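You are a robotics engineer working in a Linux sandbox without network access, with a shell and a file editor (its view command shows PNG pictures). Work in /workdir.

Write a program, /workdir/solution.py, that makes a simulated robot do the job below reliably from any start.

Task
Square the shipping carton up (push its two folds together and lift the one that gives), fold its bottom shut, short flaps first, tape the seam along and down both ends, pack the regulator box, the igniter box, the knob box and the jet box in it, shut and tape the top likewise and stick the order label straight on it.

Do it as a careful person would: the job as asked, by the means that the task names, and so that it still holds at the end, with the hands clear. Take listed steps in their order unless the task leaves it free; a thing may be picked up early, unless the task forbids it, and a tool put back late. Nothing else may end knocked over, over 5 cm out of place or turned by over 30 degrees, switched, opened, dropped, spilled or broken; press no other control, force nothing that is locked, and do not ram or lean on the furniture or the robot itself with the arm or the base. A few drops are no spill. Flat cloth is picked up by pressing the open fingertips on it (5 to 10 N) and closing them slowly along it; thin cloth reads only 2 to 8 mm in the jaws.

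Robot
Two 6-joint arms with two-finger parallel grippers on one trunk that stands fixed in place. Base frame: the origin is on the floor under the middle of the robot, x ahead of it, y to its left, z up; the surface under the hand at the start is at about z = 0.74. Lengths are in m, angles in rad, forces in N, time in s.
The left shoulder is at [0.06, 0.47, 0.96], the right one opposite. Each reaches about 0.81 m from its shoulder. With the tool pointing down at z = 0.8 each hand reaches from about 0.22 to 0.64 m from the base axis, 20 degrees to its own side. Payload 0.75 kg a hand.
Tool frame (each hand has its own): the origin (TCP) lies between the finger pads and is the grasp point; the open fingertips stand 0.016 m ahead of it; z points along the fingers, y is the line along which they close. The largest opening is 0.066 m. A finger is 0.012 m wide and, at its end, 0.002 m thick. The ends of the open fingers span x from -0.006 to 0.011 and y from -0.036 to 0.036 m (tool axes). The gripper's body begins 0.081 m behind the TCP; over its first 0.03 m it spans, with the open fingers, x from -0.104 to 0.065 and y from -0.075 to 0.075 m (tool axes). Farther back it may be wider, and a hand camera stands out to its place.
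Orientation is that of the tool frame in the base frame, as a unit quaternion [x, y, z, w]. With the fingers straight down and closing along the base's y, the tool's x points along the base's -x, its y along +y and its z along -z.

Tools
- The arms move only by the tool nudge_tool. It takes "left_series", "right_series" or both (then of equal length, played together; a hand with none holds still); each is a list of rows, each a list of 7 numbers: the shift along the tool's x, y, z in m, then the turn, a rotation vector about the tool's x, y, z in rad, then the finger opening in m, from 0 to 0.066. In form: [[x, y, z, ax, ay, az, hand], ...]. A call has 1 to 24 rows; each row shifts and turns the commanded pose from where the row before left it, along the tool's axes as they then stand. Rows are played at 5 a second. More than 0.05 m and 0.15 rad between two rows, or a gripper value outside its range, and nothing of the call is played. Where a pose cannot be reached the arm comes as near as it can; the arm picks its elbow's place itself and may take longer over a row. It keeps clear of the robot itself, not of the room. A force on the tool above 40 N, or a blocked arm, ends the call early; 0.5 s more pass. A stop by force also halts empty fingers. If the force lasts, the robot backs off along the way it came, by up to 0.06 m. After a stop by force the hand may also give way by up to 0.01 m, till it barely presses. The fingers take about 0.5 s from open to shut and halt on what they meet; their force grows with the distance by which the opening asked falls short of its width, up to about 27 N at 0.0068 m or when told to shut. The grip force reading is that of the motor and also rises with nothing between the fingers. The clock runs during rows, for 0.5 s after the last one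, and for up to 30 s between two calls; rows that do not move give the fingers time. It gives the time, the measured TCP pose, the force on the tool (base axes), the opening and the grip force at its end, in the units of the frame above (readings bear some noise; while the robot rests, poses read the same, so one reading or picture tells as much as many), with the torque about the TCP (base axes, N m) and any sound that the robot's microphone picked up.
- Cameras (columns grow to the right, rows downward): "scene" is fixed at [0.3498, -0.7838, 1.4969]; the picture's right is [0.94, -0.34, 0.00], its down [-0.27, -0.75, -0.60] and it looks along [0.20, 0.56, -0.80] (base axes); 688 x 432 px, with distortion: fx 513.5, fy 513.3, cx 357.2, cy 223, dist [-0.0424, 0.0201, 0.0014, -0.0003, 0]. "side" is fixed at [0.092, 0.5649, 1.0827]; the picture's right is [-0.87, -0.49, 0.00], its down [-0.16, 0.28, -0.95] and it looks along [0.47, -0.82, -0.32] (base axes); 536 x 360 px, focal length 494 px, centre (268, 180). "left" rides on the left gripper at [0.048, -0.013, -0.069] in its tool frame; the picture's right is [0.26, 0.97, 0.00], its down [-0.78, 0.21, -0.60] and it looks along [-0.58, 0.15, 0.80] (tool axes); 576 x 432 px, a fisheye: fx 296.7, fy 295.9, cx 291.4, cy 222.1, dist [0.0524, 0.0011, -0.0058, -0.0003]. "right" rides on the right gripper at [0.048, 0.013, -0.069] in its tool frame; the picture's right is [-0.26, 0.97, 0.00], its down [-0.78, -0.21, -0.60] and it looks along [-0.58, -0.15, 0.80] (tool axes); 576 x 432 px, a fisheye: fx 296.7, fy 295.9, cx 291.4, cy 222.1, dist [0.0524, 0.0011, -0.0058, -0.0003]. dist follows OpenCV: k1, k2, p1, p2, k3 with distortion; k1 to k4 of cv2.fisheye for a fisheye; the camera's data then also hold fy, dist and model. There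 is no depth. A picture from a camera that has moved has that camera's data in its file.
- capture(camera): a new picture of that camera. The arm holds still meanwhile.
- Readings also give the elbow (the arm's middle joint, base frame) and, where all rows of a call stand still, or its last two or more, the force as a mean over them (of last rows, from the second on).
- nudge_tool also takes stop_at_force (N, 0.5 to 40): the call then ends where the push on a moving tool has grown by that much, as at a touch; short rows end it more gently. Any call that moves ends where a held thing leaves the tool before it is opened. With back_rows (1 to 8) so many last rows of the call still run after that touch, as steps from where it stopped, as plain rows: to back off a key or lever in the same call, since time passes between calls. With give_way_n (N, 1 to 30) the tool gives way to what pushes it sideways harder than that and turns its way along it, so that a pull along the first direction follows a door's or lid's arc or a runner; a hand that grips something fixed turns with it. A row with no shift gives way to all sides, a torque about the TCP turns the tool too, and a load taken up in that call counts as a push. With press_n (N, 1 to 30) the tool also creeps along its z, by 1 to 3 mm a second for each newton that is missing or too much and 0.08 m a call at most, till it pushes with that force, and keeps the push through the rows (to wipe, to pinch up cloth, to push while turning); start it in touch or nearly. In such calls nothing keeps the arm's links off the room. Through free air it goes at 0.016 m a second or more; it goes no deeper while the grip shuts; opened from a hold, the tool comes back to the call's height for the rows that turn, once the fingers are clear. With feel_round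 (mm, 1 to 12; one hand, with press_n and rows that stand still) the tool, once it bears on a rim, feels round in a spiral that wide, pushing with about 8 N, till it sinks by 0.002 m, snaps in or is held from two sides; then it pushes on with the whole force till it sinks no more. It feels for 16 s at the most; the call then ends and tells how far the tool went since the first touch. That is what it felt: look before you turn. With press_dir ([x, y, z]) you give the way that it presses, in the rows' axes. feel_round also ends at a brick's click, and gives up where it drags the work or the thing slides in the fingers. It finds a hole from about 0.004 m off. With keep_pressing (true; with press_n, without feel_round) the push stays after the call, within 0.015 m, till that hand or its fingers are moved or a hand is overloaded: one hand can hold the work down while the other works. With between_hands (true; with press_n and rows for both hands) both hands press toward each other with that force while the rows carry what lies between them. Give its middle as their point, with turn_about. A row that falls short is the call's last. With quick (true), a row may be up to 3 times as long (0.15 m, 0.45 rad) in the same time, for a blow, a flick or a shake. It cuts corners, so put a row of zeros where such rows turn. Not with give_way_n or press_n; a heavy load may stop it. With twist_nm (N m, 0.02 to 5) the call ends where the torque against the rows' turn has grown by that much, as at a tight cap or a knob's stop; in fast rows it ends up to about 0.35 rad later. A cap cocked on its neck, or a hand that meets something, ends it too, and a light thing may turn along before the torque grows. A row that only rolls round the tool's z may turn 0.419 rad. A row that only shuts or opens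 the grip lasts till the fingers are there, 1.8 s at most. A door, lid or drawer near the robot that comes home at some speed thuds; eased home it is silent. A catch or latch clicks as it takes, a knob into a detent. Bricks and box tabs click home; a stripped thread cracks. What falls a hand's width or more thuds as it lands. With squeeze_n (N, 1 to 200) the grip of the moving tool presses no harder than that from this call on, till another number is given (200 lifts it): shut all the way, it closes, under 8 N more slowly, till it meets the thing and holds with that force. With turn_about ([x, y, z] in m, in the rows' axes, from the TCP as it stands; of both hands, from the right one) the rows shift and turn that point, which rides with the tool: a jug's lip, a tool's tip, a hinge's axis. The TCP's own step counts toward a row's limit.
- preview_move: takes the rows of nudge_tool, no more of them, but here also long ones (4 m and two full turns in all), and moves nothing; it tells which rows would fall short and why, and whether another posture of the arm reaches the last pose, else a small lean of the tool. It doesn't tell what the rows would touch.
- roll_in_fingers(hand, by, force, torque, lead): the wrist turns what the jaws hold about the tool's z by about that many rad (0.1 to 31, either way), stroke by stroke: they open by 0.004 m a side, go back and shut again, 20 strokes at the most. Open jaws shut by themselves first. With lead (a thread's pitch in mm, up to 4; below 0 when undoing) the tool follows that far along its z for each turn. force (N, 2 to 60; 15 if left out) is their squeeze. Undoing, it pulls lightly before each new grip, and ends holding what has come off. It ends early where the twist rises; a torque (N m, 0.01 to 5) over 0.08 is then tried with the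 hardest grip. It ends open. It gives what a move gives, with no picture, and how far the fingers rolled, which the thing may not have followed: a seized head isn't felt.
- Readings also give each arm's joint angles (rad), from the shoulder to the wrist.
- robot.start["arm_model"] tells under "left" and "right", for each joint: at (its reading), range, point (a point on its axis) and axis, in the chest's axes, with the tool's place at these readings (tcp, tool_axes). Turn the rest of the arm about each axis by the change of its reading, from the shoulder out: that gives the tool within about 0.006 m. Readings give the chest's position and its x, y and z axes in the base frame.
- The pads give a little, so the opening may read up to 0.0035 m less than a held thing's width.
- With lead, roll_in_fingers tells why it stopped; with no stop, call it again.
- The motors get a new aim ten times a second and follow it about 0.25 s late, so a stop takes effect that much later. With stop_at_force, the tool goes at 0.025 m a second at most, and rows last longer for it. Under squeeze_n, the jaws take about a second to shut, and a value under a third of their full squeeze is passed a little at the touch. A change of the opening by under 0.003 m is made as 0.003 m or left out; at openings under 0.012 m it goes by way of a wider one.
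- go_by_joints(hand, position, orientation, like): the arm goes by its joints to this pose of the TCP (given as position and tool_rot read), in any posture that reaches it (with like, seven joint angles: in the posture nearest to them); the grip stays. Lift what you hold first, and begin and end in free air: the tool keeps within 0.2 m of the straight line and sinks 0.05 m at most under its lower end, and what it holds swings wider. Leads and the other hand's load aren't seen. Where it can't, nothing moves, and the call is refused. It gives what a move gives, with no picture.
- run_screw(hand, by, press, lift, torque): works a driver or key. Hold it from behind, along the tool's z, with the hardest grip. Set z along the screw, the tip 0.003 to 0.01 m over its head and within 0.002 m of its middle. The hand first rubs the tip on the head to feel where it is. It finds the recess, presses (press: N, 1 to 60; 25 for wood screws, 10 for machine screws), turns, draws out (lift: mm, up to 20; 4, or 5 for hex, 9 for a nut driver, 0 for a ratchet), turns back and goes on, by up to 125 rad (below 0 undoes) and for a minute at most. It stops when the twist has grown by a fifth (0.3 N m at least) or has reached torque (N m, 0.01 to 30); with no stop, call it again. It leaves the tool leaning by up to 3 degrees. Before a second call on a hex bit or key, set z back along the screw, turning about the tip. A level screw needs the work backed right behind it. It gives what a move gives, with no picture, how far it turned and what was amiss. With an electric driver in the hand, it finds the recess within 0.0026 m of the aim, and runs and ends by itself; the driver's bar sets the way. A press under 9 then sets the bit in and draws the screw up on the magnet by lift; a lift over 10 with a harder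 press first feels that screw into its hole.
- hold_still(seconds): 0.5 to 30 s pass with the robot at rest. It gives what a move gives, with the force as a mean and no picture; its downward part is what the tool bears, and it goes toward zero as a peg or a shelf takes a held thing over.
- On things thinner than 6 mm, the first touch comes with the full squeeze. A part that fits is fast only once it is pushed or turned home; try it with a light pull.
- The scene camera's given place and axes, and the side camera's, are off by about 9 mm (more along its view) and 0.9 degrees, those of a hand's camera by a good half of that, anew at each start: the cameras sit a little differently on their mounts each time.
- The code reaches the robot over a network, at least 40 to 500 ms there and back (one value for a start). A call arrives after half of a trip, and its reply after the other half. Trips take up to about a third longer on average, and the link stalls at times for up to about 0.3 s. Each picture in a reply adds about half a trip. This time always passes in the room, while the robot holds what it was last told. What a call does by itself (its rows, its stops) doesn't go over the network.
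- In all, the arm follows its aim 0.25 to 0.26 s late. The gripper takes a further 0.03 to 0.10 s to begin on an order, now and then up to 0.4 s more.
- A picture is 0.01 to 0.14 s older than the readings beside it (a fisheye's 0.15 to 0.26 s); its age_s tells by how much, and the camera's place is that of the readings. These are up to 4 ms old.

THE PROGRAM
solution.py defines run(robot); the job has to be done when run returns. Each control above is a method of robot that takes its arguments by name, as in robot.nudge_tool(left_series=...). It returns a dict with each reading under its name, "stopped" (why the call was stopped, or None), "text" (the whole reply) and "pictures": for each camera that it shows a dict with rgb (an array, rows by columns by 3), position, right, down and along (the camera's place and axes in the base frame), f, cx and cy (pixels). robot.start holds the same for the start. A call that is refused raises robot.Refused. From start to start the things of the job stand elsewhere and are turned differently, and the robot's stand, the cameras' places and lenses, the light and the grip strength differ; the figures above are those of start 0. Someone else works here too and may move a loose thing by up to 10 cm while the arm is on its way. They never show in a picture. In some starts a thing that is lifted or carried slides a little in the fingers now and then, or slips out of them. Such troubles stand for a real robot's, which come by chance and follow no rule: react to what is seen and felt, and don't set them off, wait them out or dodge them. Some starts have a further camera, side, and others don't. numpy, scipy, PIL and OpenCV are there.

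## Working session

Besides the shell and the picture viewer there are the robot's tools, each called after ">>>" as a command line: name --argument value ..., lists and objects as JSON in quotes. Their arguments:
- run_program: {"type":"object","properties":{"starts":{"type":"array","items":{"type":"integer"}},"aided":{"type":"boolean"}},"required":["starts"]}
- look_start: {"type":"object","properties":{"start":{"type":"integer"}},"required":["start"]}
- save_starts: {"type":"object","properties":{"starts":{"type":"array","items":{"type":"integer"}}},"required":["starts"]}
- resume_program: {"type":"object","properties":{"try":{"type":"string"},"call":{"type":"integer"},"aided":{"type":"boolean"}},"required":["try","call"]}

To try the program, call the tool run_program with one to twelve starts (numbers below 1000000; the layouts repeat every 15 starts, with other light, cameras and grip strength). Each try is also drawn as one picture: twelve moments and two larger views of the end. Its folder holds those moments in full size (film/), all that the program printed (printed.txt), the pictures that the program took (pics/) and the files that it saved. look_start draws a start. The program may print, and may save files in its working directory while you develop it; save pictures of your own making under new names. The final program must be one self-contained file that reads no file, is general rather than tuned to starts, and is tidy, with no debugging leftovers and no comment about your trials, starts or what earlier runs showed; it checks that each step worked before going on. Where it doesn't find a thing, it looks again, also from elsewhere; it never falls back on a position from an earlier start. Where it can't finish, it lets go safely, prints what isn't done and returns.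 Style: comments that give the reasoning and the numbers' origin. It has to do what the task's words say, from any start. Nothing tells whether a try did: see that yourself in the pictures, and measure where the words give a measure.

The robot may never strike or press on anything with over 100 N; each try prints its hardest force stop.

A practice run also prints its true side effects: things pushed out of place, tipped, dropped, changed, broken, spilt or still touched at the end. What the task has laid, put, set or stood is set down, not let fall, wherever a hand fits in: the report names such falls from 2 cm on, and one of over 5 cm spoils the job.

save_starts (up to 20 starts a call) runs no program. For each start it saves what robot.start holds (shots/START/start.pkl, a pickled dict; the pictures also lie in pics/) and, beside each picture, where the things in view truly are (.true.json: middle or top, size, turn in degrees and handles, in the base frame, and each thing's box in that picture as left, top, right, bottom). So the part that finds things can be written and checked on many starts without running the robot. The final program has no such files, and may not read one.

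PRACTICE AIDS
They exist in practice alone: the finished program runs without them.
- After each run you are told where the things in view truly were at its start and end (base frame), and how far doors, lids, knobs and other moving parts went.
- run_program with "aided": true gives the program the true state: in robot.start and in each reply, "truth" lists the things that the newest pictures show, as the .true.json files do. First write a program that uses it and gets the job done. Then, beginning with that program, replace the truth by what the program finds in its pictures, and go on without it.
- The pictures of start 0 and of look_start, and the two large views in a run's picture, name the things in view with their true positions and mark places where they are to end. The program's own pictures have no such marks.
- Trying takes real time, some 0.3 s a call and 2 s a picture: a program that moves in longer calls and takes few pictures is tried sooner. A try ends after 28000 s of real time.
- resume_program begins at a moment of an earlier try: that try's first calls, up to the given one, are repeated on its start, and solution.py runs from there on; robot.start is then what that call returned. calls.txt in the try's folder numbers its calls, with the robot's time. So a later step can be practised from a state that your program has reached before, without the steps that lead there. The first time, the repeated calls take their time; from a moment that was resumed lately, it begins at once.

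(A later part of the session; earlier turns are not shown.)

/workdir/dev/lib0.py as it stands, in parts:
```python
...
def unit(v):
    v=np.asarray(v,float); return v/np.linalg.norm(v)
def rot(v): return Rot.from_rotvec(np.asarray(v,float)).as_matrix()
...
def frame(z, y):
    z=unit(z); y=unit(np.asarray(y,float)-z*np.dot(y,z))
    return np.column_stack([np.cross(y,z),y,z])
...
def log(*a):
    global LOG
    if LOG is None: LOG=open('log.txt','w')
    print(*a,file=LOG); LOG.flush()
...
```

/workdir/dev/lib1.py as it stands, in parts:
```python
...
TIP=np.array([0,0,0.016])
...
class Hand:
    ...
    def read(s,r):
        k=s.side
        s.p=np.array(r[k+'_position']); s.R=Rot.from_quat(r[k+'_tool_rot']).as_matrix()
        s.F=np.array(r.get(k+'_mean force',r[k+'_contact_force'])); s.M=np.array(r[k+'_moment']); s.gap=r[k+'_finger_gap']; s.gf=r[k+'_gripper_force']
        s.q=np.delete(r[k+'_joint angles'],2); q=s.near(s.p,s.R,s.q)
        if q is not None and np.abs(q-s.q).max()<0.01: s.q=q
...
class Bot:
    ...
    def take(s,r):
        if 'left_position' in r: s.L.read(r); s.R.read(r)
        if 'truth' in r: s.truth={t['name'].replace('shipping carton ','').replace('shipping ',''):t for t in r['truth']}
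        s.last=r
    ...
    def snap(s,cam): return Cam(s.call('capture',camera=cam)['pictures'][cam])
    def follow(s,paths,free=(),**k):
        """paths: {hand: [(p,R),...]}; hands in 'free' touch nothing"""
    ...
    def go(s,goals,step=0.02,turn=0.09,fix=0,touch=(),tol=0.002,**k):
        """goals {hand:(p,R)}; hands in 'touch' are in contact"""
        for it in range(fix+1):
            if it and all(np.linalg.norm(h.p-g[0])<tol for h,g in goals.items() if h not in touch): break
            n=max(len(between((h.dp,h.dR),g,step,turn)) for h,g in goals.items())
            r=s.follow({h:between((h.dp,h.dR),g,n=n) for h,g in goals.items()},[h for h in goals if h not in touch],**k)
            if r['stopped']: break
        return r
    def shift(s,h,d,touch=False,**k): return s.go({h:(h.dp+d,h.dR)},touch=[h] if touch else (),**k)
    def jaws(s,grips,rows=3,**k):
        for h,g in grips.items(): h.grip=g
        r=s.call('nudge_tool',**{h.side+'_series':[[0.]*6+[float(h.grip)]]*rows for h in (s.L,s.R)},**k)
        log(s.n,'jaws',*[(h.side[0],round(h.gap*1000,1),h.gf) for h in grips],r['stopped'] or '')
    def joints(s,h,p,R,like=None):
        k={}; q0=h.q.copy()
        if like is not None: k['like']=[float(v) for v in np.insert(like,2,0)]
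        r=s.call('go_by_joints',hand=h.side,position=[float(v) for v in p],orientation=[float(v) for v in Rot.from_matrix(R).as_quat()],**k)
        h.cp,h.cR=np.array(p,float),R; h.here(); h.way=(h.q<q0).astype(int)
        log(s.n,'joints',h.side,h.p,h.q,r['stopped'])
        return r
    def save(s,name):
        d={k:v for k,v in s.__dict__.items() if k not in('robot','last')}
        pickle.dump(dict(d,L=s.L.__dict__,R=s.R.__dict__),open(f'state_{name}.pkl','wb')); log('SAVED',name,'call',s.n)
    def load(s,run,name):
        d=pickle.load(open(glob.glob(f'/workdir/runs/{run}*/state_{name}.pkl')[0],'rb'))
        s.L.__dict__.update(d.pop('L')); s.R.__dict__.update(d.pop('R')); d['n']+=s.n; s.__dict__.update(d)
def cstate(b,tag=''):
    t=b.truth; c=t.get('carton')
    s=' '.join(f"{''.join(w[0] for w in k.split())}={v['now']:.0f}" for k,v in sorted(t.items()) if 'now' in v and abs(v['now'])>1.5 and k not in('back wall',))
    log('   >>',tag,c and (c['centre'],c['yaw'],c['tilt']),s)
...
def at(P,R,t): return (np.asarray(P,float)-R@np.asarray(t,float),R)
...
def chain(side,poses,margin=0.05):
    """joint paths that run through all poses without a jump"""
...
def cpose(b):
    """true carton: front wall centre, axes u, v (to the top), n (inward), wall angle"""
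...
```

>>> resume_program --try "013_start8" --call 22 --aided true

```text
start 8: the program ran to its end; ended at 105 s after 28 calls; force stops 0; side effects: none; picture: runs/025_start8/film.png
truly, at the start (base frame, m): shipping carton middle [0.439, -0.166, 0.742], turned -84.0 degrees; regulator box middle [0.401, 0.112, 0.759], turned -75.0 degrees; shipping carton inside top [0.395, -0.171, 0.828], turned -84.0 degrees; igniter box middle [0.501, 0.209, 0.755], turned 177.0 degrees; knob box middle [0.501, 0.091, 0.759], turned -97.0 degrees; jet box middle [0.434, 0.291, 0.753], turned -87.0 degrees; order label middle [0.668, 0.168, 0.815], turned -108.0 degrees; shipping carton left wall middle [0.436, -0.132, 0.749], turned to 2.0 degrees (shut 90.0, open 0.0); shipping carton left bottom flap middle [0.346, -0.14, 0.749], turned to 0.0 degrees (shut 90.0, open 0.0); shipping carton front bottom flap middle [0.346, -0.176, 0.742], turned to 0.0 degrees (shut 90.0, open 0.0); shipping carton left top flap middle [0.525, -0.123, 0.749], turned to 0.0 degrees (shut 90.0, open 0.0); shipping carton back wall middle [0.456, -0.336, 0.752], turned to 178.0 degrees (shut 90.0, open 0.0); shipping carton front top flap middle [0.532, -0.157, 0.742], turned to 0.0 degrees (shut 90.0, open 0.0); shipping carton back bottom flap middle [0.363, -0.345, 0.752], turned to 0.0 degrees (shut 90.0, open 0.0); shipping carton right wall middle [0.459, -0.371, 0.745], turned to 2.0 degrees (shut 90.0, open 0.0); shipping carton right bottom flap middle [0.37, -0.379, 0.745], turned to -0.0 degrees (shut 90.0, open 0.0)
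truly, at the end (base frame, m): shipping carton middle [0.432, 0.006, 0.742], turned -87.0 degrees; regulator box middle [0.395, 0.154, 0.759], turned -87.0 degrees; shipping carton inside top [0.387, 0.004, 0.828], turned -87.0 degrees; igniter box middle [0.497, 0.225, 0.755], turned -177.0 degrees; knob box middle [0.503, 0.156, 0.759], turned -87.0 degrees; jet box middle [0.434, 0.291, 0.753], turned -87.0 degrees; order label middle [0.668, 0.168, 0.815], turned -108.0 degrees; shipping carton left wall middle [0.429, 0.055, 0.791], turned to 32.3 degrees (shut 90.0, open 0.0); shipping carton left bottom flap middle [0.339, 0.05, 0.791], turned to 0.0 degrees (shut 90.0, open 0.0); shipping carton left top flap middle [0.519, 0.06, 0.791], turned to 0.2 degrees (shut 90.0, open 0.0); shipping carton right wall middle [0.442, -0.187, 0.788], turned to 32.3 degrees (shut 90.0, open 0.0); shipping carton back wall middle [0.439, -0.137, 0.836], turned to 147.7 degrees (shut 90.0, open 0.0); shipping carton right bottom flap middle [0.352, -0.191, 0.787], turned to -0.2 degrees (shut 90.0, open 0.0); shipping carton right top flap middle [0.532, -0.182, 0.787], turned to -0.2 degrees (shut 90.0, open 0.0); shipping carton front bottom flap middle [0.338, 0.001, 0.742], turned to 0.2 degrees (shut 90.0, open 0.0); shipping carton front top flap middle [0.525, 0.011, 0.742], turned to 0.1 degrees (shut 90.0, open 0.0)
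truly, parts that move: shipping carton left wall turns from 90 (shut) to 0 (open) degrees: 2 at the start, 2 to 51.7 on the way, 32.3 at the end; shipping carton left bottom flap turns from 90 (shut) to 0 (open) degrees: 0 at the start, 0 to 0 on the way, 0 at the end; shipping carton front bottom flap turns from 90 (shut) to 0 (open) degrees: 0 at the start, 0 to 0.2 on the way, 0.2 at the end; shipping carton left top flap turns from 90 (shut) to 0 (open) degrees: 0 at the start, 0 to 0.2 on the way, 0.2 at the end; shipping carton back wall turns from 90 (shut) to 0 (open) degrees: 178 at the start, 128.3 to 178 on the way, 147.7 at the end; shipping carton front top flap turns from 90 (shut) to 0 (open) degrees: 0 at the start, 0 to 0.1 on the way, 0.1 at the end; shipping carton back bottom flap turns from 90 (shut) to 0 (open) degrees: 0 at the start, 0 to 0.2 on the way, 0.2 at the end; shipping carton right wall turns from 90 (shut) to 0 (open) degrees: 2 at the start, 2 to 51.7 on the way, 32.3 at the end
```

```bash
cd /workdir; dev/lg . 150; dev/crop 3 1.0 scene 130 40 530 380 5
```

```text
[0.442 -0.162 0.742] [0.0797 -0.9968 -0] [0.9968 0.0797 -0] [0 0 1] 31.9
2 r [0.469 -0.439 1.009] miss [-0 -2 7] [-0 -1 -0] F [0 0 -3] g 44.8
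3 joints right [0.4663 -0.4965 0.9543] [-0.4767 0.6247 1.5165 1.0222 1.8685 -2.2829] None
4 r [0.465 -0.498 0.801] miss [-4 0 -8] [0 1 -0] F [-5 3 4] g 44.8
5 r [0.469 -0.498 0.809] miss [0 -0 -1] [0 1 -0] F [-1 -0 -4] g 44.8
 >> ([0.442, -0.162, 0.742], -85.0, 0) lw=32 rw=32
6 r [0.46 -0.409 0.809] miss [-2 -0 -1] [-0 -0 0] F [5 -2 -4] g 44.8
 >> ([0.442, -0.162, 0.742], -85.0, 0) lw=32 rw=32
8 r [0.458 -0.376 0.837] miss [-1 -2 -1] [-0 0 -0] F [6 -3 -5] g 44.8
 >> ([0.442, -0.162, 0.746], -86.0, 2) lw=46 rw=46
9 r [0.458 -0.354 0.851] miss [0 -1 -1] [-0 0 -0] F [6 -2 -6] g 44.8
 >> ([0.441, -0.161, 0.757], -86.0, 8) lw=46 rw=46
10 l [0.422 0.001 0.882] miss [-6 0 -14] [1 1 -1] F [4 -6 -4] g 0.0
 >> ([0.433, -0.119, 0.742], -87.0, 0) lw=48 rw=48
11 l [0.416 0.081 0.942] miss [-1 0 -0] [-0 0 0] F [5 -5 -2] g 65.7
12 joints left [0.4235 0.0559 0.9366] [0.5543 0.6082 1.8547 -1.0561 -1.1808 -0.9888] None
13 l [0.422 0.028 0.851] miss [-3 1 -9] [1 1 -0] F [-4 2 3] g 65.7
14 l [0.425 0.026 0.859] miss [-0 -1 -1] [-0 -0 -0] F [-2 0 -5] g 65.7
 >> ([0.433, -0.118, 0.742], -87.0, 0) lw=48 rw=48
SAVED a call 15
16 l [0.427 0.032 0.86] miss [2 3 1] [-0 0 1] F [4 -1 -4] g 65.7
16 r [0.442 -0.271 0.861] miss [2 -4 -1] [-1 -0 -0] F [2 -3 2] g 44.8
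 >> ([0.432, -0.039, 0.743], -88.0, 1) lw=51 rw=51
17 l [0.438 0.029 0.861] miss [12 12 1] [-0 0 2] F [-8 22 9] g 65.0
17 r [0.447 -0.27 0.859] miss [7 -16 -2] [-1 -0 -2] F [0 -18 2] g 44.8
 >> ([0.441, -0.043, 0.743], -89.0, 1) lw=52 rw=52
18 l [0.441 0.024 0.86] miss [15 13 0] [-0 0 2] F [-7 25 6] g 65.7
18 r [0.447 -0.263 0.86] miss [7 -14 -2] [-1 -0 -2] F [-3 -22 3] g 44.8
 >> ([0.445, -0.044, 0.753], -90.0, 5) lw=45 rw=45
SAVED b call 19
20 l [0.424 0.011 0.923] miss [-2 1 -2] [0 0 -0] F [4 -2 -5] g 65.7
20 r [0.439 -0.25 0.924] miss [-1 -1 -2] [-1 -0 0] F [-1 0 -4] g 44.8
 >> ([0.426, -0.04, 0.774], -91.0, 15) lw=45 rw=45
21 l [0.426 0.012 0.93] miss [-0 1 -2] [0 0 0] F [-5 3 2] g 65.7
21 r [0.44 -0.25 0.931] miss [-1 -1 -1] [-1 0 0] F [-5 0 2] g 44.8
 >> ([0.43, -0.038, 0.771], -90.0, 14) lw=49 rw=49
22 l [0.428 0.012 0.902] miss [1 2 1] [-0 0 0] F [-4 3 4] g 65.7
22 r [0.442 -0.249 0.9] miss [1 -1 -0] [-1 -0 0] F [-5 -1 2] g 44.8
 >> ([0.432, -0.022, 0.76], -87.0, 9) lw=50 rw=50
SAVED c call 23
24 l [0.429 0.011 0.878] miss [2 1 4] [-0 1 0] F [-5 2 6] g 65.7
24 r [0.442 -0.25 0.872] miss [1 -1 -2] [-1 0 0] F [-5 -1 3] g 44.8
 >> ([0.432, 0.007, 0.758], -87.0, 8) lw=38 rw=38
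SAVED d call 24
25 l [0.426 0.027 0.873] miss [-0 1 -1] [-0 0 0] F [5 -4 -5] g 65.7
25 r [0.443 -0.265 0.872] miss [1 -1 -1] [-1 0 0] F [-3 1 1] g 44.8
 >> ([0.432, 0.006, 0.742], -87.0, 0) lw=39 rw=39
26 l [0.424 0.042 0.873] miss [-1 1 -2] [-0 1 0] F [4 -4 -5] g 65.7
26 r [0.444 -0.28 0.873] miss [1 -1 -1] [-1 0 0] F [-5 1 2] g 44.8
 >> ([0.432, 0.006, 0.742], -87.0, 0) lw=32 rw=32
27 l [0.424 0.057 0.874] miss [-1 1 -1] [-0 0 0] F [5 -3 -5] g 65.7
27 r [0.444 -0.295 0.873] miss [1 -1 -1] [-1 0 0] F [-4 1 2] g 44.8
 >> ([0.432, 0.006, 0.742], -87.0, 0) lw=32 rw=32
SAVED e call 28
(array([0.432, 0.006, 0.742]), array([0.0499, -0.9988, 0]), array([0.9988, 0.0499, -0]), array([0., 0., 1]), 32.3)
(680, 1200, 3)
```

View /tmp/m.png

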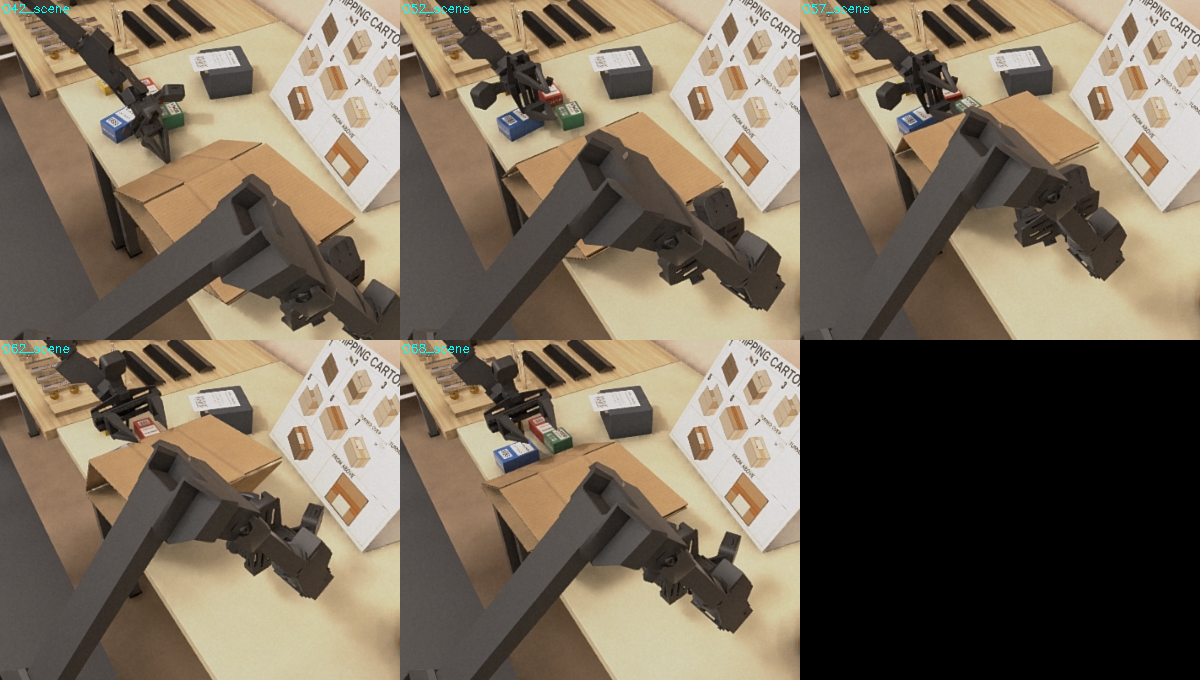

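```bash
cd /workdir/dev; cat > e9.py <<'E'
def run(robot):
    b=Bot(robot); L,R=b.L,b.R; L.grip=0; R.grip=0.05
    O,u,v,n,th=cpose(b); log(O,u,v,n,th); a=np.radians(th); w=u*np.cos(a)+n*np.sin(a)
    b.shift(L,-u*0.02+Z*0.12); b.shift(L,-u*0.15+Z*0.1); b.shift(R,Z*0.14+u*0.05)
    P=O+w*0.168-v*0.118; C=O+w*0.084; best=None
    pit=np.radians(22)
    for yaw in (25,35,15):
      for s in (1,-1):
        k=np.radians(yaw); R0=frame(v*np.cos(k)-u*np.sin(k),s*n)
        def pose(f,lift=0.03):
            M=rot(-u*np.radians(f)); c=C.copy(); c[:2]+=(np.array([0.41,-0.12])-C[:2])*f/90
            low=min((M@(q-C))[2] for q in (O+v*0.136,O-v*0.136,O+v*0.136+w*0.168))
            c[2]=0.742-low+lift*np.sin(np.radians(2*f))
            return c+M@(P-C),rot(-u*max(pit,np.radians(f)))@R0
        path=[pose(f) for f in np.arange(0,90.1,3)]; R1=path[0][1]
        pre=[(P-R1[:,2]*0.05+Z*0.1,R1),(P-R1[:,2]*0.05,R1)]
        ch=chain('right',pre+path); log(yaw,s,R0[:,0],[(c[0].round(1),c[-1].round(1)) for c in ch])
        if ch and best is None: best=(ch[0],pre,path)
    ch,pre,path=best
    b.joints(R,*pre[0],like=ch[0]); b.go({R:pre[1]},fix=1); b.go({R:path[0]},step=0.01,fix=1); cstate(b); b.jaws({R:0.015}); R.grip=0; b.snap('scene')
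    for i in range(0,30,6):
        b.follow({R:path[i+1:i+7]}); cstate(b)
        if i==12: b.snap('scene')
    b.snap('scene'); b.save('a'); b.jaws({R:0.03}); cstate(b); b.go({R:(R.dp-R.dR[:,2]*0.07,R.dR)}); b.snap('scene'); cstate(b); log(cpose(b)); b.save('b')
E
./mk lib0.py cam0.py lib1.py e9.py
```

```text
(no output)
```

>>> resume_program --try "016_start8" --call 31 --aided true

```text
start 8: the program ran to its end; ended at 97 s after 20 calls; force stops 0; side effects: none; picture: runs/026_start8/film.png
truly, at the start (base frame, m): shipping carton middle [0.439, -0.166, 0.742], turned -84.0 degrees; regulator box middle [0.401, 0.112, 0.759], turned -75.0 degrees; shipping carton inside top [0.395, -0.171, 0.828], turned -84.0 degrees; igniter box middle [0.501, 0.209, 0.755], turned 177.0 degrees; knob box middle [0.501, 0.091, 0.759], turned -97.0 degrees; jet box middle [0.434, 0.291, 0.753], turned -87.0 degrees; order label middle [0.668, 0.168, 0.815], turned -108.0 degrees; shipping carton left wall middle [0.436, -0.132, 0.749], turned to 2.0 degrees (shut 90.0, open 0.0); shipping carton left bottom flap middle [0.346, -0.14, 0.749], turned to 0.0 degrees (shut 90.0, open 0.0); shipping carton front bottom flap middle [0.346, -0.176, 0.742], turned to 0.0 degrees (shut 90.0, open 0.0); shipping carton left top flap middle [0.525, -0.123, 0.749], turned to 0.0 degrees (shut 90.0, open 0.0); shipping carton back wall middle [0.456, -0.336, 0.752], turned to 178.0 degrees (shut 90.0, open 0.0); shipping carton front top flap middle [0.532, -0.157, 0.742], turned to 0.0 degrees (shut 90.0, open 0.0); shipping carton back bottom flap middle [0.363, -0.345, 0.752], turned to 0.0 degrees (shut 90.0, open 0.0); shipping carton right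 wall middle [0.459, -0.371, 0.745], turned to 2.0 degrees (shut 90.0, open 0.0); shipping carton right bottom flap middle [0.37, -0.379, 0.745], turned to -0.0 degrees (shut 90.0, open 0.0)
truly, at the end (base frame, m): shipping carton middle [0.308, -0.16, 0.876], turned -87.0 degrees; regulator box middle [0.395, 0.129, 0.759], turned -79.0 degrees; shipping carton inside top [0.395, -0.156, 0.921], turned -87.0 degrees; igniter box middle [0.501, 0.209, 0.755], turned 177.0 degrees; knob box middle [0.501, 0.091, 0.759], turned -97.0 degrees; jet box middle [0.434, 0.291, 0.753], turned -87.0 degrees; order label middle [0.668, 0.168, 0.815], turned -108.0 degrees; shipping carton back bottom flap middle [0.481, -0.182, 0.97], turned to -0.7 degrees (shut 90.0, open 0.0); shipping carton right bottom flap middle [0.4, -0.293, 0.966], turned to -0.0 degrees (shut 90.0, open 0.0); shipping carton back wall middle [0.481, -0.182, 0.877], turned to 100.4 degrees (shut 90.0, open 0.0); shipping carton left bottom flap middle [0.389, -0.049, 0.966], turned to 0.0 degrees (shut 90.0, open 0.0); shipping carton front bottom flap middle [0.309, -0.16, 0.97], turned to 0.6 degrees (shut 90.0, open 0.0); shipping carton left wall middle [0.389, -0.049, 0.876], turned to 79.6 degrees (shut 90.0, open 0.0); shipping carton right wall middle [0.4, -0.293, 0.877], turned to 79.6 degrees (shut 90.0, open 0.0); shipping carton left top flap middle [0.389, -0.049, 0.786], turned to -0.0 degrees (shut 90.0, open 0.0); shipping carton back top flap middle [0.481, -0.182, 0.783], turned to 0.1 degrees (shut 90.0, open 0.0)
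truly, parts that move: shipping carton left wall turns from 90 (shut) to 0 (open) degrees: 2 at the start, 2 to 79.6 on the way, 79.6 at the end; shipping carton left bottom flap turns from 90 (shut) to 0 (open) degrees: 0 at the start, 0 to 0 on the way, 0 at the end; shipping carton front bottom flap turns from 90 (shut) to 0 (open) degrees: 0 at the start, 0 to 0.6 on the way, 0.6 at the end; shipping carton left top flap turns from 90 (shut) to 0 (open) degrees: 0 at the start, 0 to 0 on the way, -0 at the end; shipping carton back wall turns from 90 (shut) to 0 (open) degrees: 178 at the start, 100.4 to 178 on the way, 100.4 at the end; shipping carton front top flap turns from 90 (shut) to 0 (open) degrees: 0 at the start, 0 to 1.3 on the way, 1.3 at the end; shipping carton back bottom flap turns from 90 (shut) to 0 (open) degrees: 0 at the start, -3.8 to 1.9 on the way, -0.7 at the end; shipping carton right wall turns from 90 (shut) to 0 (open) degrees: 2 at the start, 2 to 79.6 on the way, 79.6 at the end
```

```bash
cd /workdir; dev/lg . 170; dev/crop 4 0.9 scene 130 40 530 380 4
```

```text
[0.446 -0.161 0.742] [0.0698 -0.9976 0] [0.9976 0.0698 -0] [0 0 1] 50.4
1 l [0.421 -0.009 0.862] miss [-9 -1 -14] [1 0 -1] F [5 -7 -4] g 0.0
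2 l [0.411 0.141 0.961] miss [-0 0 -1] [-0 -0 0] F [5 -4 -2] g 0.0
3 r [0.477 -0.525 1.01] miss [-1 -2 13] [0 -2 0] F [0 1 -3] g 49.8
25 1 [-0.4849 0.8746 0] []
25 -1 [0.4849 -0.8746 0] []
35 1 [-0.6294 0.7771 0] [(array([0.4, -0.6, 2.9, 2.4, 0.5, -0.7]), array([0.4, 0.4, 1.4, 0.6, 1.2, 1.7]))]
35 -1 [0.6294 -0.7771 0] [(array([0.4, -0.6, 2.9, -0.8, -0.5, -0.7]), array([0.4, 0.4, 1.4, -2.5, -1.2, 1.7]))]
15 1 [-0.3256 0.9455 0] []
15 -1 [0.3256 -0.9455 0] [(array([1.1, -0.6, 2.8, -1.8, 0.7, 0.7]), array([0.5, 0.5, 1.1, 0.2, 1.4, -1.1]))]
4 joints right [0.3006 -0.3068 0.9826] [0.3678 -0.6131 2.8825 2.3506 0.4815 -0.728] None
5 r [0.296 -0.308 0.88] miss [-4 -1 -6] [-1 1 0] F [2 0 5] g 49.8
6 r [0.302 -0.307 0.888] miss [2 0 1] [0 -0 -0] F [-2 -0 -8] g 49.8
7 r [0.337 -0.277 0.87] miss [1 -1 -1] [-0 0 -0] F [-3 -2 3] g 49.8
8 r [0.334 -0.277 0.87] miss [-1 -1 -2] [-0 0 -0] F [2 2 -6] g 49.8
 >> ([0.446, -0.161, 0.742], -86.0, 0) lw=50 rw=50
9 jaws ('r', 15.2, 1.0) 
11 r [0.351 -0.256 0.962] miss [-3 -1 0] [-0 -0 0] F [0 0 -6] g 2.7
 >> ([0.414, -0.169, 0.78], -88.0, 18) bbf=-4 lw=60 rw=60
12 r [0.377 -0.235 1.024] miss [-3 -1 -0] [-0 0 0] F [-4 -1 -1] g 2.7
 >> ([0.375, -0.201, 0.818], -89.0, 35) bbf=-2 lw=77 rw=77
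13 r [0.41 -0.214 1.052] miss [-3 -2 -0] [-0 -0 0] F [-6 -2 -2] g 2.7
 >> ([0.343, -0.192, 0.855], -89.0, 53) lw=79 rw=79
15 r [0.444 -0.192 1.042] miss [-2 -2 1] [-0 -0 -0] F [-5 -2 -3] g 2.7
 >> ([0.321, -0.175, 0.873], -88.0, 70) bbf=-2 lw=79 rw=79
16 r [0.476 -0.17 0.999] miss [-2 -1 3] [0 -0 -0] F [-7 -2 -3] g 2.7
 >> ([0.305, -0.154, 0.878], -88.0, 89) lw=80 rw=80
SAVED a call 17
18 jaws ('r', 30.4, 0.0) 
 >> ([0.308, -0.16, 0.876], -87.0, 90) lw=80 rw=80
19 r [0.479 -0.21 1.057] miss [-2 -2 4] [-0 -0 -0] F [2 0 -4] g 30.4
 >> ([0.308, -0.16, 0.876], -87.0, 90) lw=80 rw=80
(array([0.308, -0.16 , 0.876]), array([0.0499, -0.9988, 0]), array([-0., -0., -1]), array([0.9988, 0.0499, -0]), 79.6)
SAVED b call 20
(306, 1440, 3)
```

View /tmp/m.png

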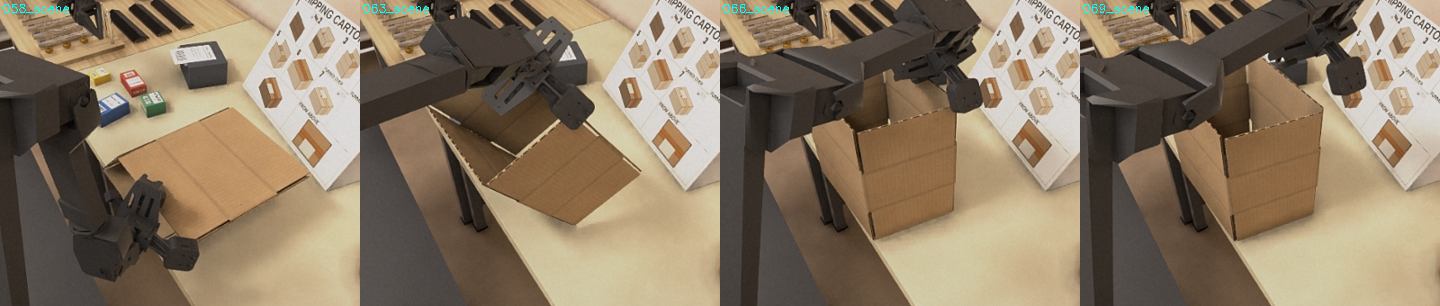

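```bash
cd /workdir/dev; cat >> lib1.py <<'E'
def stand(b):
    """true standing carton: centre on the table, long axis u (to the right), v = Z x u, direction w of the short walls"""
    O,u,ax,n,th=cpose(b); a=np.radians(th); w=u*np.cos(a)+n*np.sin(a); C=O+w*0.083; C[2]=0.74
    u=unit(u*[1,1,0]); w=unit(w*[1,1,0])
    if u[1]>0: u=-u
    v=np.cross(Z,u)
    return C,u,v,w*np.sign(w@v)
E
cat > e12.py <<'E'
def run(robot):
    b=Bot(robot); b.load('026','b'); L,R=b.L,b.R; L.grip=R.grip=0
    C,u,v,w=stand(b); log(C,u,v,w); zh=0.876+0.047
    def pose(s,f,r=0.066,tau=32,out=0):
        o=unit(np.cross(w,Z))*s; o=unit(o+u*s*min(1,f/60)*3); f=np.radians(f); t=np.radians(tau)
        P=C*[1,1,0]+Z*zh+u*s*0.116+r*(Z*np.cos(f)-o*np.sin(f))+(0.006+out)*(o*np.cos(f)+Z*np.sin(f))
        return at(P,frame(-u*s*np.sin(t)-Z*np.cos(t),v*s),TIP)
    for h,s in((L,-1),(R,1)):
        p,Rr=pose(s,0,out=0.03); ch=chain(h.side,[(p+Z*0.06,Rr)]+[pose(s,f) for f in range(0,130,10)]); log(h.q,[(c[0].round(1),c[-1].round(1)) for c in ch])
        b.joints(h,p+Z*0.06,Rr,like=min(ch,key=lambda c:np.abs(c[0]-h.q).sum())[0])
    b.go({L:pose(-1,0,out=0.012),R:pose(1,0,out=0.012)},fix=1); cstate(b); b.save('a')
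    def fold(f0,f1):
        fs=np.linspace(f0,f1,int(abs(f1-f0)/4)+2)
        b.follow({h:[pose(s,f,tau=np.interp(f,[90,130],[32,22])) for f in fs] for h,s in((L,-1),(R,1))}); cstate(b,f1)
    for f0,f1 in((0,30),(30,60),(60,90)): fold(f0,f1)
    b.snap('scene'); b.snap('left'); b.snap('right')
    for f0,f1 in((90,50),(50,20),(20,90),(90,125),(125,70),(70,35),(35,125),(125,35),(35,125),(125,35)): fold(f0,f1)
    b.snap('scene'); b.save('b')
E
./mk lib0.py cam0.py lib1.py e12.py
```

```text
(no output)
```

>>> resume_program --try "026_start8" --call 20 --aided true

```text
start 8: the program ran to its end; ended at 102 s after 25 calls; force stops 0; side effects: none; picture: runs/027_start8/film.png
truly, at the start (base frame, m): shipping carton middle [0.439, -0.166, 0.742], turned -84.0 degrees; regulator box middle [0.401, 0.112, 0.759], turned -75.0 degrees; shipping carton inside top [0.395, -0.171, 0.828], turned -84.0 degrees; igniter box middle [0.501, 0.209, 0.755], turned 177.0 degrees; knob box middle [0.501, 0.091, 0.759], turned -97.0 degrees; jet box middle [0.434, 0.291, 0.753], turned -87.0 degrees; order label middle [0.668, 0.168, 0.815], turned -108.0 degrees; shipping carton left wall middle [0.436, -0.132, 0.749], turned to 2.0 degrees (shut 90.0, open 0.0); shipping carton left bottom flap middle [0.346, -0.14, 0.749], turned to 0.0 degrees (shut 90.0, open 0.0); shipping carton front bottom flap middle [0.346, -0.176, 0.742], turned to 0.0 degrees (shut 90.0, open 0.0); shipping carton left top flap middle [0.525, -0.123, 0.749], turned to 0.0 degrees (shut 90.0, open 0.0); shipping carton back wall middle [0.456, -0.336, 0.752], turned to 178.0 degrees (shut 90.0, open 0.0); shipping carton front top flap middle [0.532, -0.157,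 0.742], turned to 0.0 degrees (shut 90.0, open 0.0); shipping carton back bottom flap middle [0.363, -0.345, 0.752], turned to 0.0 degrees (shut 90.0, open 0.0); shipping carton right wall middle [0.459, -0.371, 0.745], turned to 2.0 degrees (shut 90.0, open 0.0); shipping carton right bottom flap middle [0.37, -0.379, 0.745], turned to -0.0 degrees (shut 90.0, open 0.0)
truly, at the end (base frame, m): shipping carton middle [0.461, -0.192, 0.742], turned -91.0 degrees; regulator box middle [0.398, 0.122, 0.759], turned -76.0 degrees; igniter box middle [0.501, 0.209, 0.755], turned 177.0 degrees; knob box middle [0.501, 0.091, 0.759], turned -97.0 degrees; jet box middle [0.434, 0.291, 0.753], turned -87.0 degrees; order label middle [0.668, 0.168, 0.815], turned -108.0 degrees; shipping carton back bottom flap middle [0.366, -0.284, 0.886], turned to 1.6 degrees (shut 90.0, open 0.0); shipping carton back wall middle [0.459, -0.286, 0.887], turned to 123.7 degrees (shut 90.0, open 0.0); shipping carton left bottom flap middle [0.372, -0.117, 0.815], turned to 1.5 degrees (shut 90.0, open 0.0); shipping carton back top flap middle [0.553, -0.288, 0.887], turned to 0.1 degrees (shut 90.0, open 0.0); shipping carton left wall middle [0.462, -0.117, 0.815], turned to 56.3 degrees (shut 90.0, open 0.0); shipping carton right bottom flap middle [0.368, -0.359, 0.813], turned to 0.0 degrees (shut 90.0, open 0.0); shipping carton right wall middle [0.458, -0.36, 0.813], turned to 56.3 degrees (shut 90.0, open 0.0); shipping carton left top flap middle [0.552, -0.119, 0.815], turned to 0.0 degrees (shut 90.0, open 0.0); shipping carton right top flap middle [0.548, -0.363, 0.813], turned to -1.0 degrees (shut 90.0, open 0.0); shipping carton front bottom flap middle [0.367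, -0.19, 0.743], turned to 1.0 degrees (shut 90.0, open 0.0)
truly, parts that move: shipping carton left wall turns from 90 (shut) to 0 (open) degrees: 2 at the start, 2 to 135 on the way, 56.3 at the end; shipping carton left bottom flap turns from 90 (shut) to 0 (open) degrees: 0 at the start, 0 to 4.7 on the way, 1.5 at the end; shipping carton front bottom flap turns from 90 (shut) to 0 (open) degrees: 0 at the start, 0 to 1 on the way, 1 at the end; shipping carton left top flap turns from 90 (shut) to 0 (open) degrees: 0 at the start, 0 to 0 on the way, 0 at the end; shipping carton back wall turns from 90 (shut) to 0 (open) degrees: 178 at the start, 45 to 178 on the way, 123.7 at the end; shipping carton front top flap turns from 90 (shut) to 0 (open) degrees: 0 at the start, 0 to 0.7 on the way, 0.7 at the end; shipping carton back bottom flap turns from 90 (shut) to 0 (open) degrees: 0 at the start, -1.9 to 2.1 on the way, 1.6 at the end; shipping carton right wall turns from 90 (shut) to 0 (open) degrees: 2 at the start, 2 to 135 on the way, 56.3 at the end
```

```bash
cd /workdir; dev/lg . 130; dev/pm 4 0.7 . 4
```

```text
[0.3903 -0.1709 0.74] [0.0499 -0.9988 0] [0.9988 0.0499 -0] [0.9914 -0.1312 0]
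[0.4739 0.2017 1.9135 1.1392 0.8173 -0.157] [(array([0.9, 0.5, 0.9, 0.3, 1.3, 2.4]), array([1 , 0.9, 0.8, 0.3, 1 , 2.5])), (array(
21 joints left [0.3869 -0.0416 0.8548] [0.8069 0.8337 1.1163 0.774 1.0052 1.425] stopped (left hand): the arm was blocked (hand on
[0.4852 0.3559 1.5573 0.038 1.1811 0.3796] [(array([0.1, -0.1, 1.7, 0.6, 1.5, 1.6]), array([0.4, 0.2, 2 , 0.7, 0.9, 1.5])), (array
22 joints right [0.3959 -0.3303 1.0505] [0.1047 -0.0322 1.7388 0.5515 1.4471 1.5538] None
23 l [0.38 -0.079 0.755] miss [-6 -50 -248] [-16 -10 -51] F [-8 9 3] g 0.0 left hand out of reach, approached as far as the arm ca
23 r [0.395 -0.324 1.024] miss [1 -11 22] [-1 2 0] F [1 -1 3] g 0.0
24 l [0.388 -0.029 0.977] miss [1 0 -25] [1 2 -0] F [-0 0 -4] g 0.0
24 r [0.394 -0.313 1.002] miss [-1 0 -1] [0 0 -0] F [0 -0 2] g 0.0
 >> ([0.459, -0.212, 0.742], -89.0, 0) lw=68 rw=68
SAVED a call 24
25 l [0.384 -0.073 0.995] miss [0 1 -2] [0 -0 0] F [-7 10 -2] g 0.0
25 r [0.398 -0.268 0.996] miss [1 -0 -0] [-0 -0 -0] F [-4 -2 -2] g 0.0
 >> 30 ([0.459, -0.212, 0.742], -89.0, 0) lw=68 rw=68
26 l [0.385 -0.1 0.974] miss [0 1 -1] [0 -0 0] F [-7 11 -3] g 0.0
26 r [0.396 -0.242 0.973] miss [0 -1 -1] [-1 -0 -0] F [1 -0 3] g 0.0
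 >> 60 ([0.459, -0.212, 0.742], -89.0, 0) lw=68 rw=68
27 l [0.383 -0.112 0.938] miss [-2 0 -4] [0 0 -0] F [2 -2 3] g 0.0
27 r [0.396 -0.23 0.941] miss [0 -1 -1] [-0 -0 0] F [1 -1 3] g 0.0
 >> 90 ([0.459, -0.212, 0.742], -89.0, 0) lw=68 rw=68
31 l [0.385 -0.092 0.983] miss [1 1 -0] [0 -0 0] F [7 -10 2] g 0.0
31 r [0.398 -0.249 0.984] miss [1 -1 0] [-0 -0 -0] F [1 1 -4] g 0.0
 >> 50 ([0.459, -0.212, 0.742], -89.0, 0) lw=68 rw=68
32 l [0.384 -0.062 0.999] miss [1 1 -1] [0 0 0] F [7 -12 0] g 0.0
32 r [0.398 -0.279 1] miss [1 -1 -0] [-0 -0 0] F [7 2 -1] g 0.0
 >> 20 ([0.459, -0.212, 0.742], -89.0, 0) lw=68 rw=68
33 l [0.384 -0.112 0.941] miss [-0 1 -2] [0 0 -0] F [0 -1 2] g 0.0
33 r [0.397 -0.23 0.941] miss [1 -1 -1] [-0 -0 -0] F [1 -1 3] g 0.0
 >> 90 ([0.459, -0.212, 0.742], -89.0, 0) lw=68 rw=68
UNREACHABLE left [0.3844 -0.1062 0.9048]
34 l [0.386 -0.105 0.905] miss [1 2 1] [0 -0 0] F [-5 7 -1] g 0.0
34 r [0.397 -0.237 0.905] miss [1 -2 0] [-0 -0 -0] F [2 -2 4] g 0.0
 >> 125 ([0.461, -0.192, 0.742], -91.0, 0) bbf=2 lw=57 rw=57
UNREACHABLE left [0.3844 -0.1081 0.9087]
35 l [0.385 -0.104 0.964] miss [0 3 -1] [1 0 0] F [9 -14 3] g 0.0
35 r [0.398 -0.236 0.964] miss [1 -1 -0] [-0 -1 0] F [1 2 -4] g 0.0
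 >> 70 ([0.461, -0.192, 0.742], -91.0, 0) bbf=2 lw=57 rw=57
36 l [0.384 -0.079 0.994] miss [1 1 -1] [0 -0 -0] F [8 -11 2] g 0.0
36 r [0.397 -0.263 0.994] miss [0 -1 -0] [-0 -0 -0] F [1 1 -4] g 0.0
 >> 35 ([0.461, -0.192, 0.742], -91.0, 0) bbf=2 lw=57 rw=57
UNREACHABLE left [0.3844 -0.1062 0.9048]
38 l [0.386 -0.104 0.906] miss [2 2 2] [0 -0 0] F [-4 7 -0] g 0.0
38 r [0.397 -0.237 0.904] miss [1 -2 -1] [-1 -0 -0] F [-0 -2 4] g 0.0
 >> 125 ([0.461, -0.192, 0.742], -91.0, 0) bbf=2 lw=57 rw=57
UNREACHABLE left [0.3844 -0.1081 0.9087]
40 l [0.384 -0.078 0.993] miss [1 1 -1] [0 0 0] F [8 -12 2] g 0.0
40 r [0.398 -0.263 0.994] miss [1 -0 0] [-0 -0 -0] F [0 0 -3] g 0.0
 >> 35 ([0.461, -0.192, 0.742], -91.0, 0) bbf=2 lw=57 rw=57
UNREACHABLE left [0.3844 -0.1062 0.9048]
42 l [0.386 -0.105 0.907] miss [2 2 2] [0 -0 0] F [-2 3 1] g 0.0
42 r [0.396 -0.238 0.904] miss [0 -2 -1] [-1 -0 0] F [0 -1 4] g 0.0
 >> 125 ([0.461, -0.192, 0.742], -91.0, 0) bbf=2 lw=56 rw=56
UNREACHABLE left [0.3844 -0.1081 0.9087]
44 l [0.385 -0.078 0.993] miss [1 2 -1] [0 0 -0] F [8 -12 2] g 0.0
44 r [0.398 -0.263 0.994] miss [0 -1 0] [-1 -0 0] F [1 1 -3] g 0.0
 >> 35 ([0.461, -0.192, 0.742], -91.0, 0) bbf=2 lw=56 rw=56
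SAVED b call 45
(1924, 302)
```

View /tmp/m.png

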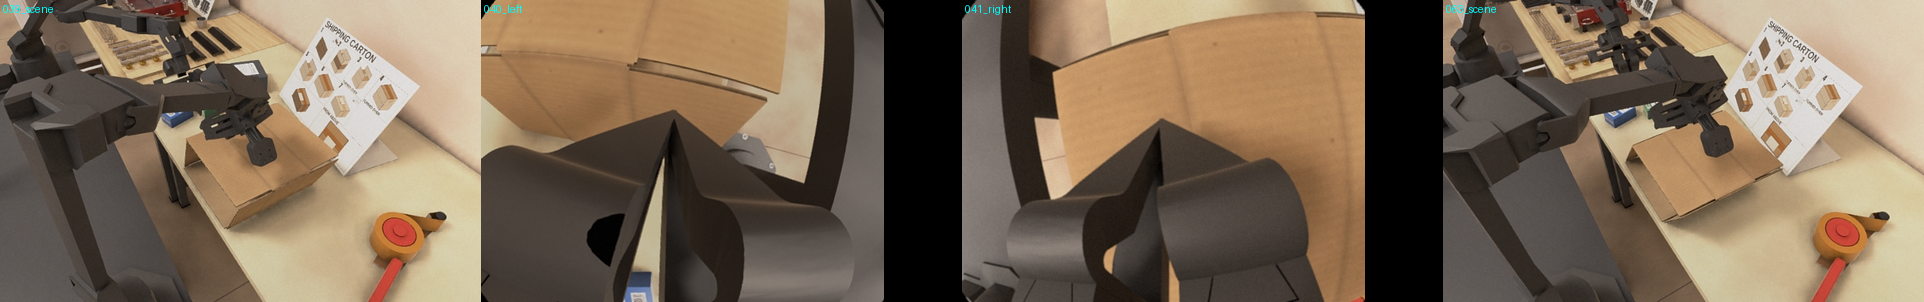

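```bash
cd /workdir/dev; python3 - <<'E'
s=open('lib1.py').read()
s=s.replace("log('SAVED',name,'call',s.n)","log('SAVED',name,'clock',s.clock)")
s=s.replace("if 'left_position' in r: s.L.read(r); s.R.read(r)","if 'left_position' in r: s.L.read(r); s.R.read(r); s.clock=r['clock']")
s=s.replace("d['n']+=s.n; s.__dict__.update(d)","d['n']+=s.n\n        if abs(d.get('clock',s.clock)-s.clock)>2: raise SystemExit(f\"wrong call: clock {s.clock} for {d['clock']}\")\n        s.__dict__.update(d)")
open('lib1.py','w').write(s)
E
cat > lg <<'E'
#!/usr/bin/env python3
import sys,glob,re,os
d=os.environ.get('RUN') and glob.glob('/workdir/runs/'+os.environ['RUN']+'*')[0] or sorted(glob.glob('/workdir/runs/*'))[-1]
calls=[(int(l.split()[0]),float(l.split()[1]),l.split()[3]) for l in open(d+'/calls.txt') if re.match(r'\d+ [\d.]+ s',l)]
for l in open(d+'/log.txt'):
    m=re.match(r'SAVED (\S+) clock ([\d.]+)',l)
    if m: l=f"SAVED {m[1]} {os.path.basename(d)} call {min((c for c in calls if c[2]!='capture'),key=lambda c:abs(c[1]-float(m[2])))[0]}"
    l=re.sub(r' +',' ',l.rstrip()).replace('[ ','[').replace(' ]',']').replace('. ',' ').replace('.]',']').replace('-0 ','0 ').replace('-0]','0]')
    if re.search(sys.argv[1] if len(sys.argv)>1 else '.',l): print(l[:int(sys.argv[2]) if len(sys.argv)>2 else 200])
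E
./mk lib0.py cam0.py lib1.py e12.py; tail -3 ../runs/026*/calls.txt
```

```text
49 95.4 s nudge_tool
50 97.0 s nudge_tool
51 97.2 s capture
```

>>> resume_program --try "026_start8" --call 51 --aided true

```text
start 8: the program ran to its end; ended at 156 s after 24 calls; force stops 2, the hardest at 48 N; side effects: spares back bottom is still touched; picture: runs/028_start8/film.png
truly, at the start (base frame, m): shipping carton middle [0.439, -0.166, 0.742], turned -84.0 degrees; regulator box middle [0.401, 0.112, 0.759], turned -75.0 degrees; shipping carton inside top [0.395, -0.171, 0.828], turned -84.0 degrees; igniter box middle [0.501, 0.209, 0.755], turned 177.0 degrees; knob box middle [0.501, 0.091, 0.759], turned -97.0 degrees; jet box middle [0.434, 0.291, 0.753], turned -87.0 degrees; order label middle [0.668, 0.168, 0.815], turned -108.0 degrees; shipping carton left wall middle [0.436, -0.132, 0.749], turned to 2.0 degrees (shut 90.0, open 0.0); shipping carton left bottom flap middle [0.346, -0.14, 0.749], turned to 0.0 degrees (shut 90.0, open 0.0); shipping carton front bottom flap middle [0.346, -0.176, 0.742], turned to 0.0 degrees (shut 90.0, open 0.0); shipping carton left top flap middle [0.525, -0.123, 0.749], turned to 0.0 degrees (shut 90.0, open 0.0); shipping carton back wall middle [0.456, -0.336, 0.752], turned to 178.0 degrees (shut 90.0, open 0.0); shipping carton front top flap middle [0.532, -0.157, 0.742], turned to 0.0 degrees (shut 90.0, open 0.0); shipping carton back bottom flap middle [0.363, -0.345, 0.752], turned to 0.0 degrees (shut 90.0, open 0.0); shipping carton right wall middle [0.459, -0.371, 0.745], turned to 2.0 degrees (shut 90.0, open 0.0); shipping carton right bottom flap middle [0.37, -0.379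, 0.745], turned to -0.0 degrees (shut 90.0, open 0.0)
truly, at the end (base frame, m): shipping carton middle [0.311, -0.227, 0.876], turned 9.0 degrees; regulator box middle [0.395, 0.129, 0.759], turned -79.0 degrees; shipping carton inside top [0.298, -0.144, 0.926], turned 9.0 degrees; igniter box middle [0.501, 0.209, 0.755], turned 177.0 degrees; knob box middle [0.501, 0.091, 0.759], turned -97.0 degrees; jet box middle [0.434, 0.291, 0.753], turned -87.0 degrees; order label middle [0.668, 0.168, 0.815], turned -108.0 degrees; shipping carton back bottom flap middle [0.412, -0.093, 0.977], turned to 1.1 degrees (shut 90.0, open 0.0); shipping carton front bottom flap middle [0.311, -0.231, 0.97], turned to 1.3 degrees (shut 90.0, open 0.0); shipping carton back wall middle [0.411, -0.087, 0.883], turned to 135.2 degrees (shut 90.0, open 0.0); shipping carton right bottom flap middle [0.481, -0.145, 0.969], turned to 0.1 degrees (shut 90.0, open 0.0); shipping carton right wall middle [0.481, -0.14, 0.88], turned to 44.8 degrees (shut 90.0, open 0.0); shipping carton left bottom flap middle [0.241, -0.179, 0.97], turned to 0.0 degrees (shut 90.0, open 0.0); shipping carton left wall middle [0.241, -0.174, 0.88], turned to 44.8 degrees (shut 90.0, open 0.0); shipping carton back top flap middle [0.41, -0.082, 0.789], turned to 0.0 degrees (shut 90.0, open 0.0); shipping carton front top flap middle [0.31, -0.223, 0.783], turned to -0.3 degrees (shut 90.0, open 0.0)
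truly, parts that move: shipping carton left wall turns from 90 (shut) to 0 (open) degrees: 2 at the start, 2 to 79.6 on the way, 44.8 at the end; shipping carton left bottom flap turns from 90 (shut) to 0 (open) degrees: 0 at the start, 0 to 4.9 on the way, 0 at the end; shipping carton front bottom flap turns from 90 (shut) to 0 (open) degrees: 0 at the start, -4 to 1.4 on the way, 1.3 at the end; shipping carton left top flap turns from 90 (shut) to 0 (open) degrees: 0 at the start, 0 to 0 on the way, -0 at the end; shipping carton back wall turns from 90 (shut) to 0 (open) degrees: 178 at the start, 100.4 to 178 on the way, 135.2 at the end; shipping carton front top flap turns from 90 (shut) to 0 (open) degrees: 0 at the start, -6.6 to 1.3 on the way, -0.3 at the end; shipping carton back bottom flap turns from 90 (shut) to 0 (open) degrees: 0 at the start, -4.3 to 1.9 on the way, 1.1 at the end; shipping carton right wall turns from 90 (shut) to 0 (open) degrees: 2 at the start, 2 to 79.6 on the way, 44.8 at the end
```

```bash
cd /workdir; dev/lg '>>|SAVED|joints|stop|^2[0-9] ' 130; dev/pm 4 0.7 . 4
```

```text
21 joints left [0.3894 -0.0094 1.0546] [0.8562 0.5161 0.9411 0.3503 1.2645 2.4421] None
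22 joints right [0.3959 -0.329 1.0517] [0.1031 -0.0294 1.7353 0.562 1.453 1.5614] None
23 l [0.386 -0.028 0.988] miss [-1 1 -15] [1 1 0] F [2 -2 3] g 0.0
23 r [0.393 -0.314 0.994] miss [-1 -1 -9] [0 1 0] F [1 0 3] g 0.0
24 l [0.386 -0.03 1.007] miss [-1 -1 5] [0 0 0] F [0 0 -3] g 0.0
24 r [0.394 -0.312 1.004] miss [0 1 1] [0 0 0] F [1 0 -4] g 0.0
 >> ([0.308, -0.16, 0.876], -87.0, 90) lw=80 rw=80
SAVED a 028_start8 call 55
25 l [0.385 -0.074 0.996] miss [2 1 0] [0 0 0] F [-7 10 -1] g 0.0
25 r [0.398 -0.269 0.996] miss [1 -2 -1] [0 0 0] F [-4 -3 0] g 0.0
 >> 30 ([0.295, -0.167, 0.876], -46.0, 90) lbf=3 lw=43 rbf=4 rw=43
26 l [0.385 -0.101 0.983] miss [1 0 8] [-1 -1 0] F [-7 11 2] g 0.0
26 r [0.399 -0.244 0.978] miss [3 -3 3] [0 0 -1] F [3 -4 8] g 0.0
 >> 60 ([0.308, -0.152, 0.876], -40.0, 90) lbf=3 lw=26 rbf=2 rw=26
27 l [0.384 -0.114 0.953] miss [-1 -1 11] [-1 -1 0] F [1 1 10] g 0.0
27 r [0.402 -0.232 0.951] miss [6 -2 9] [1 -2 -1] F [3 -4 12] g 0.0
 >> 90 ([0.315, -0.135, 0.876], -43.0, 90) bbf=-4 btf=-3 fbf=-4 ftf=-4 lbf=5 lw=16 rbf=5 rw=16
 >> 50 ([0.303, -0.163, 0.909], -39.0, 93) bbf=-2 fbf=-2 lbf=4 lw=30 rbf=3 rw=30
 >> 20 ([0.304, -0.2, 0.876], -36.0, 90) lw=46 rw=46
 >> 90 ([0.287, -0.177, 0.876], -19.0, 90) lw=25 rw=25
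34 l [0.39 -0.11 0.936] miss [6 -4 31] [-4 -2 0] F [3 -5 6] g 0.0 stopped in row 11 (right hand): the force on the tool passed its
 >> 125 ([0.29, -0.168, 0.876], -19.0, 90) btf=2 lw=23 rw=23
 >> 70 ([0.289, -0.219, 0.874], -3.0, 92) lw=34 rw=34
 >> 35 ([0.299, -0.249, 0.877], -2.0, 91) rw=48
 >> 125 ([0.305, -0.221, 0.877], 6.0, 91) lw=28 rw=28
 >> 35 ([0.307, -0.228, 0.876], 8.0, 88) lw=45 rw=45
41 l [0.387 -0.11 0.936] miss [3 -4 31] [-3 -1 0] F [2 -2 3] g 0.0 stopped in row 24 (right hand): the force on the tool passed it
 >> 125 ([0.305, -0.213, 0.876], 7.0, 90) ftf=-7 lw=24 rw=24
 >> 35 ([0.311, -0.227, 0.876], 9.0, 87) lw=45 rw=45
SAVED b 028_start8 call 74
(1924, 302)
```

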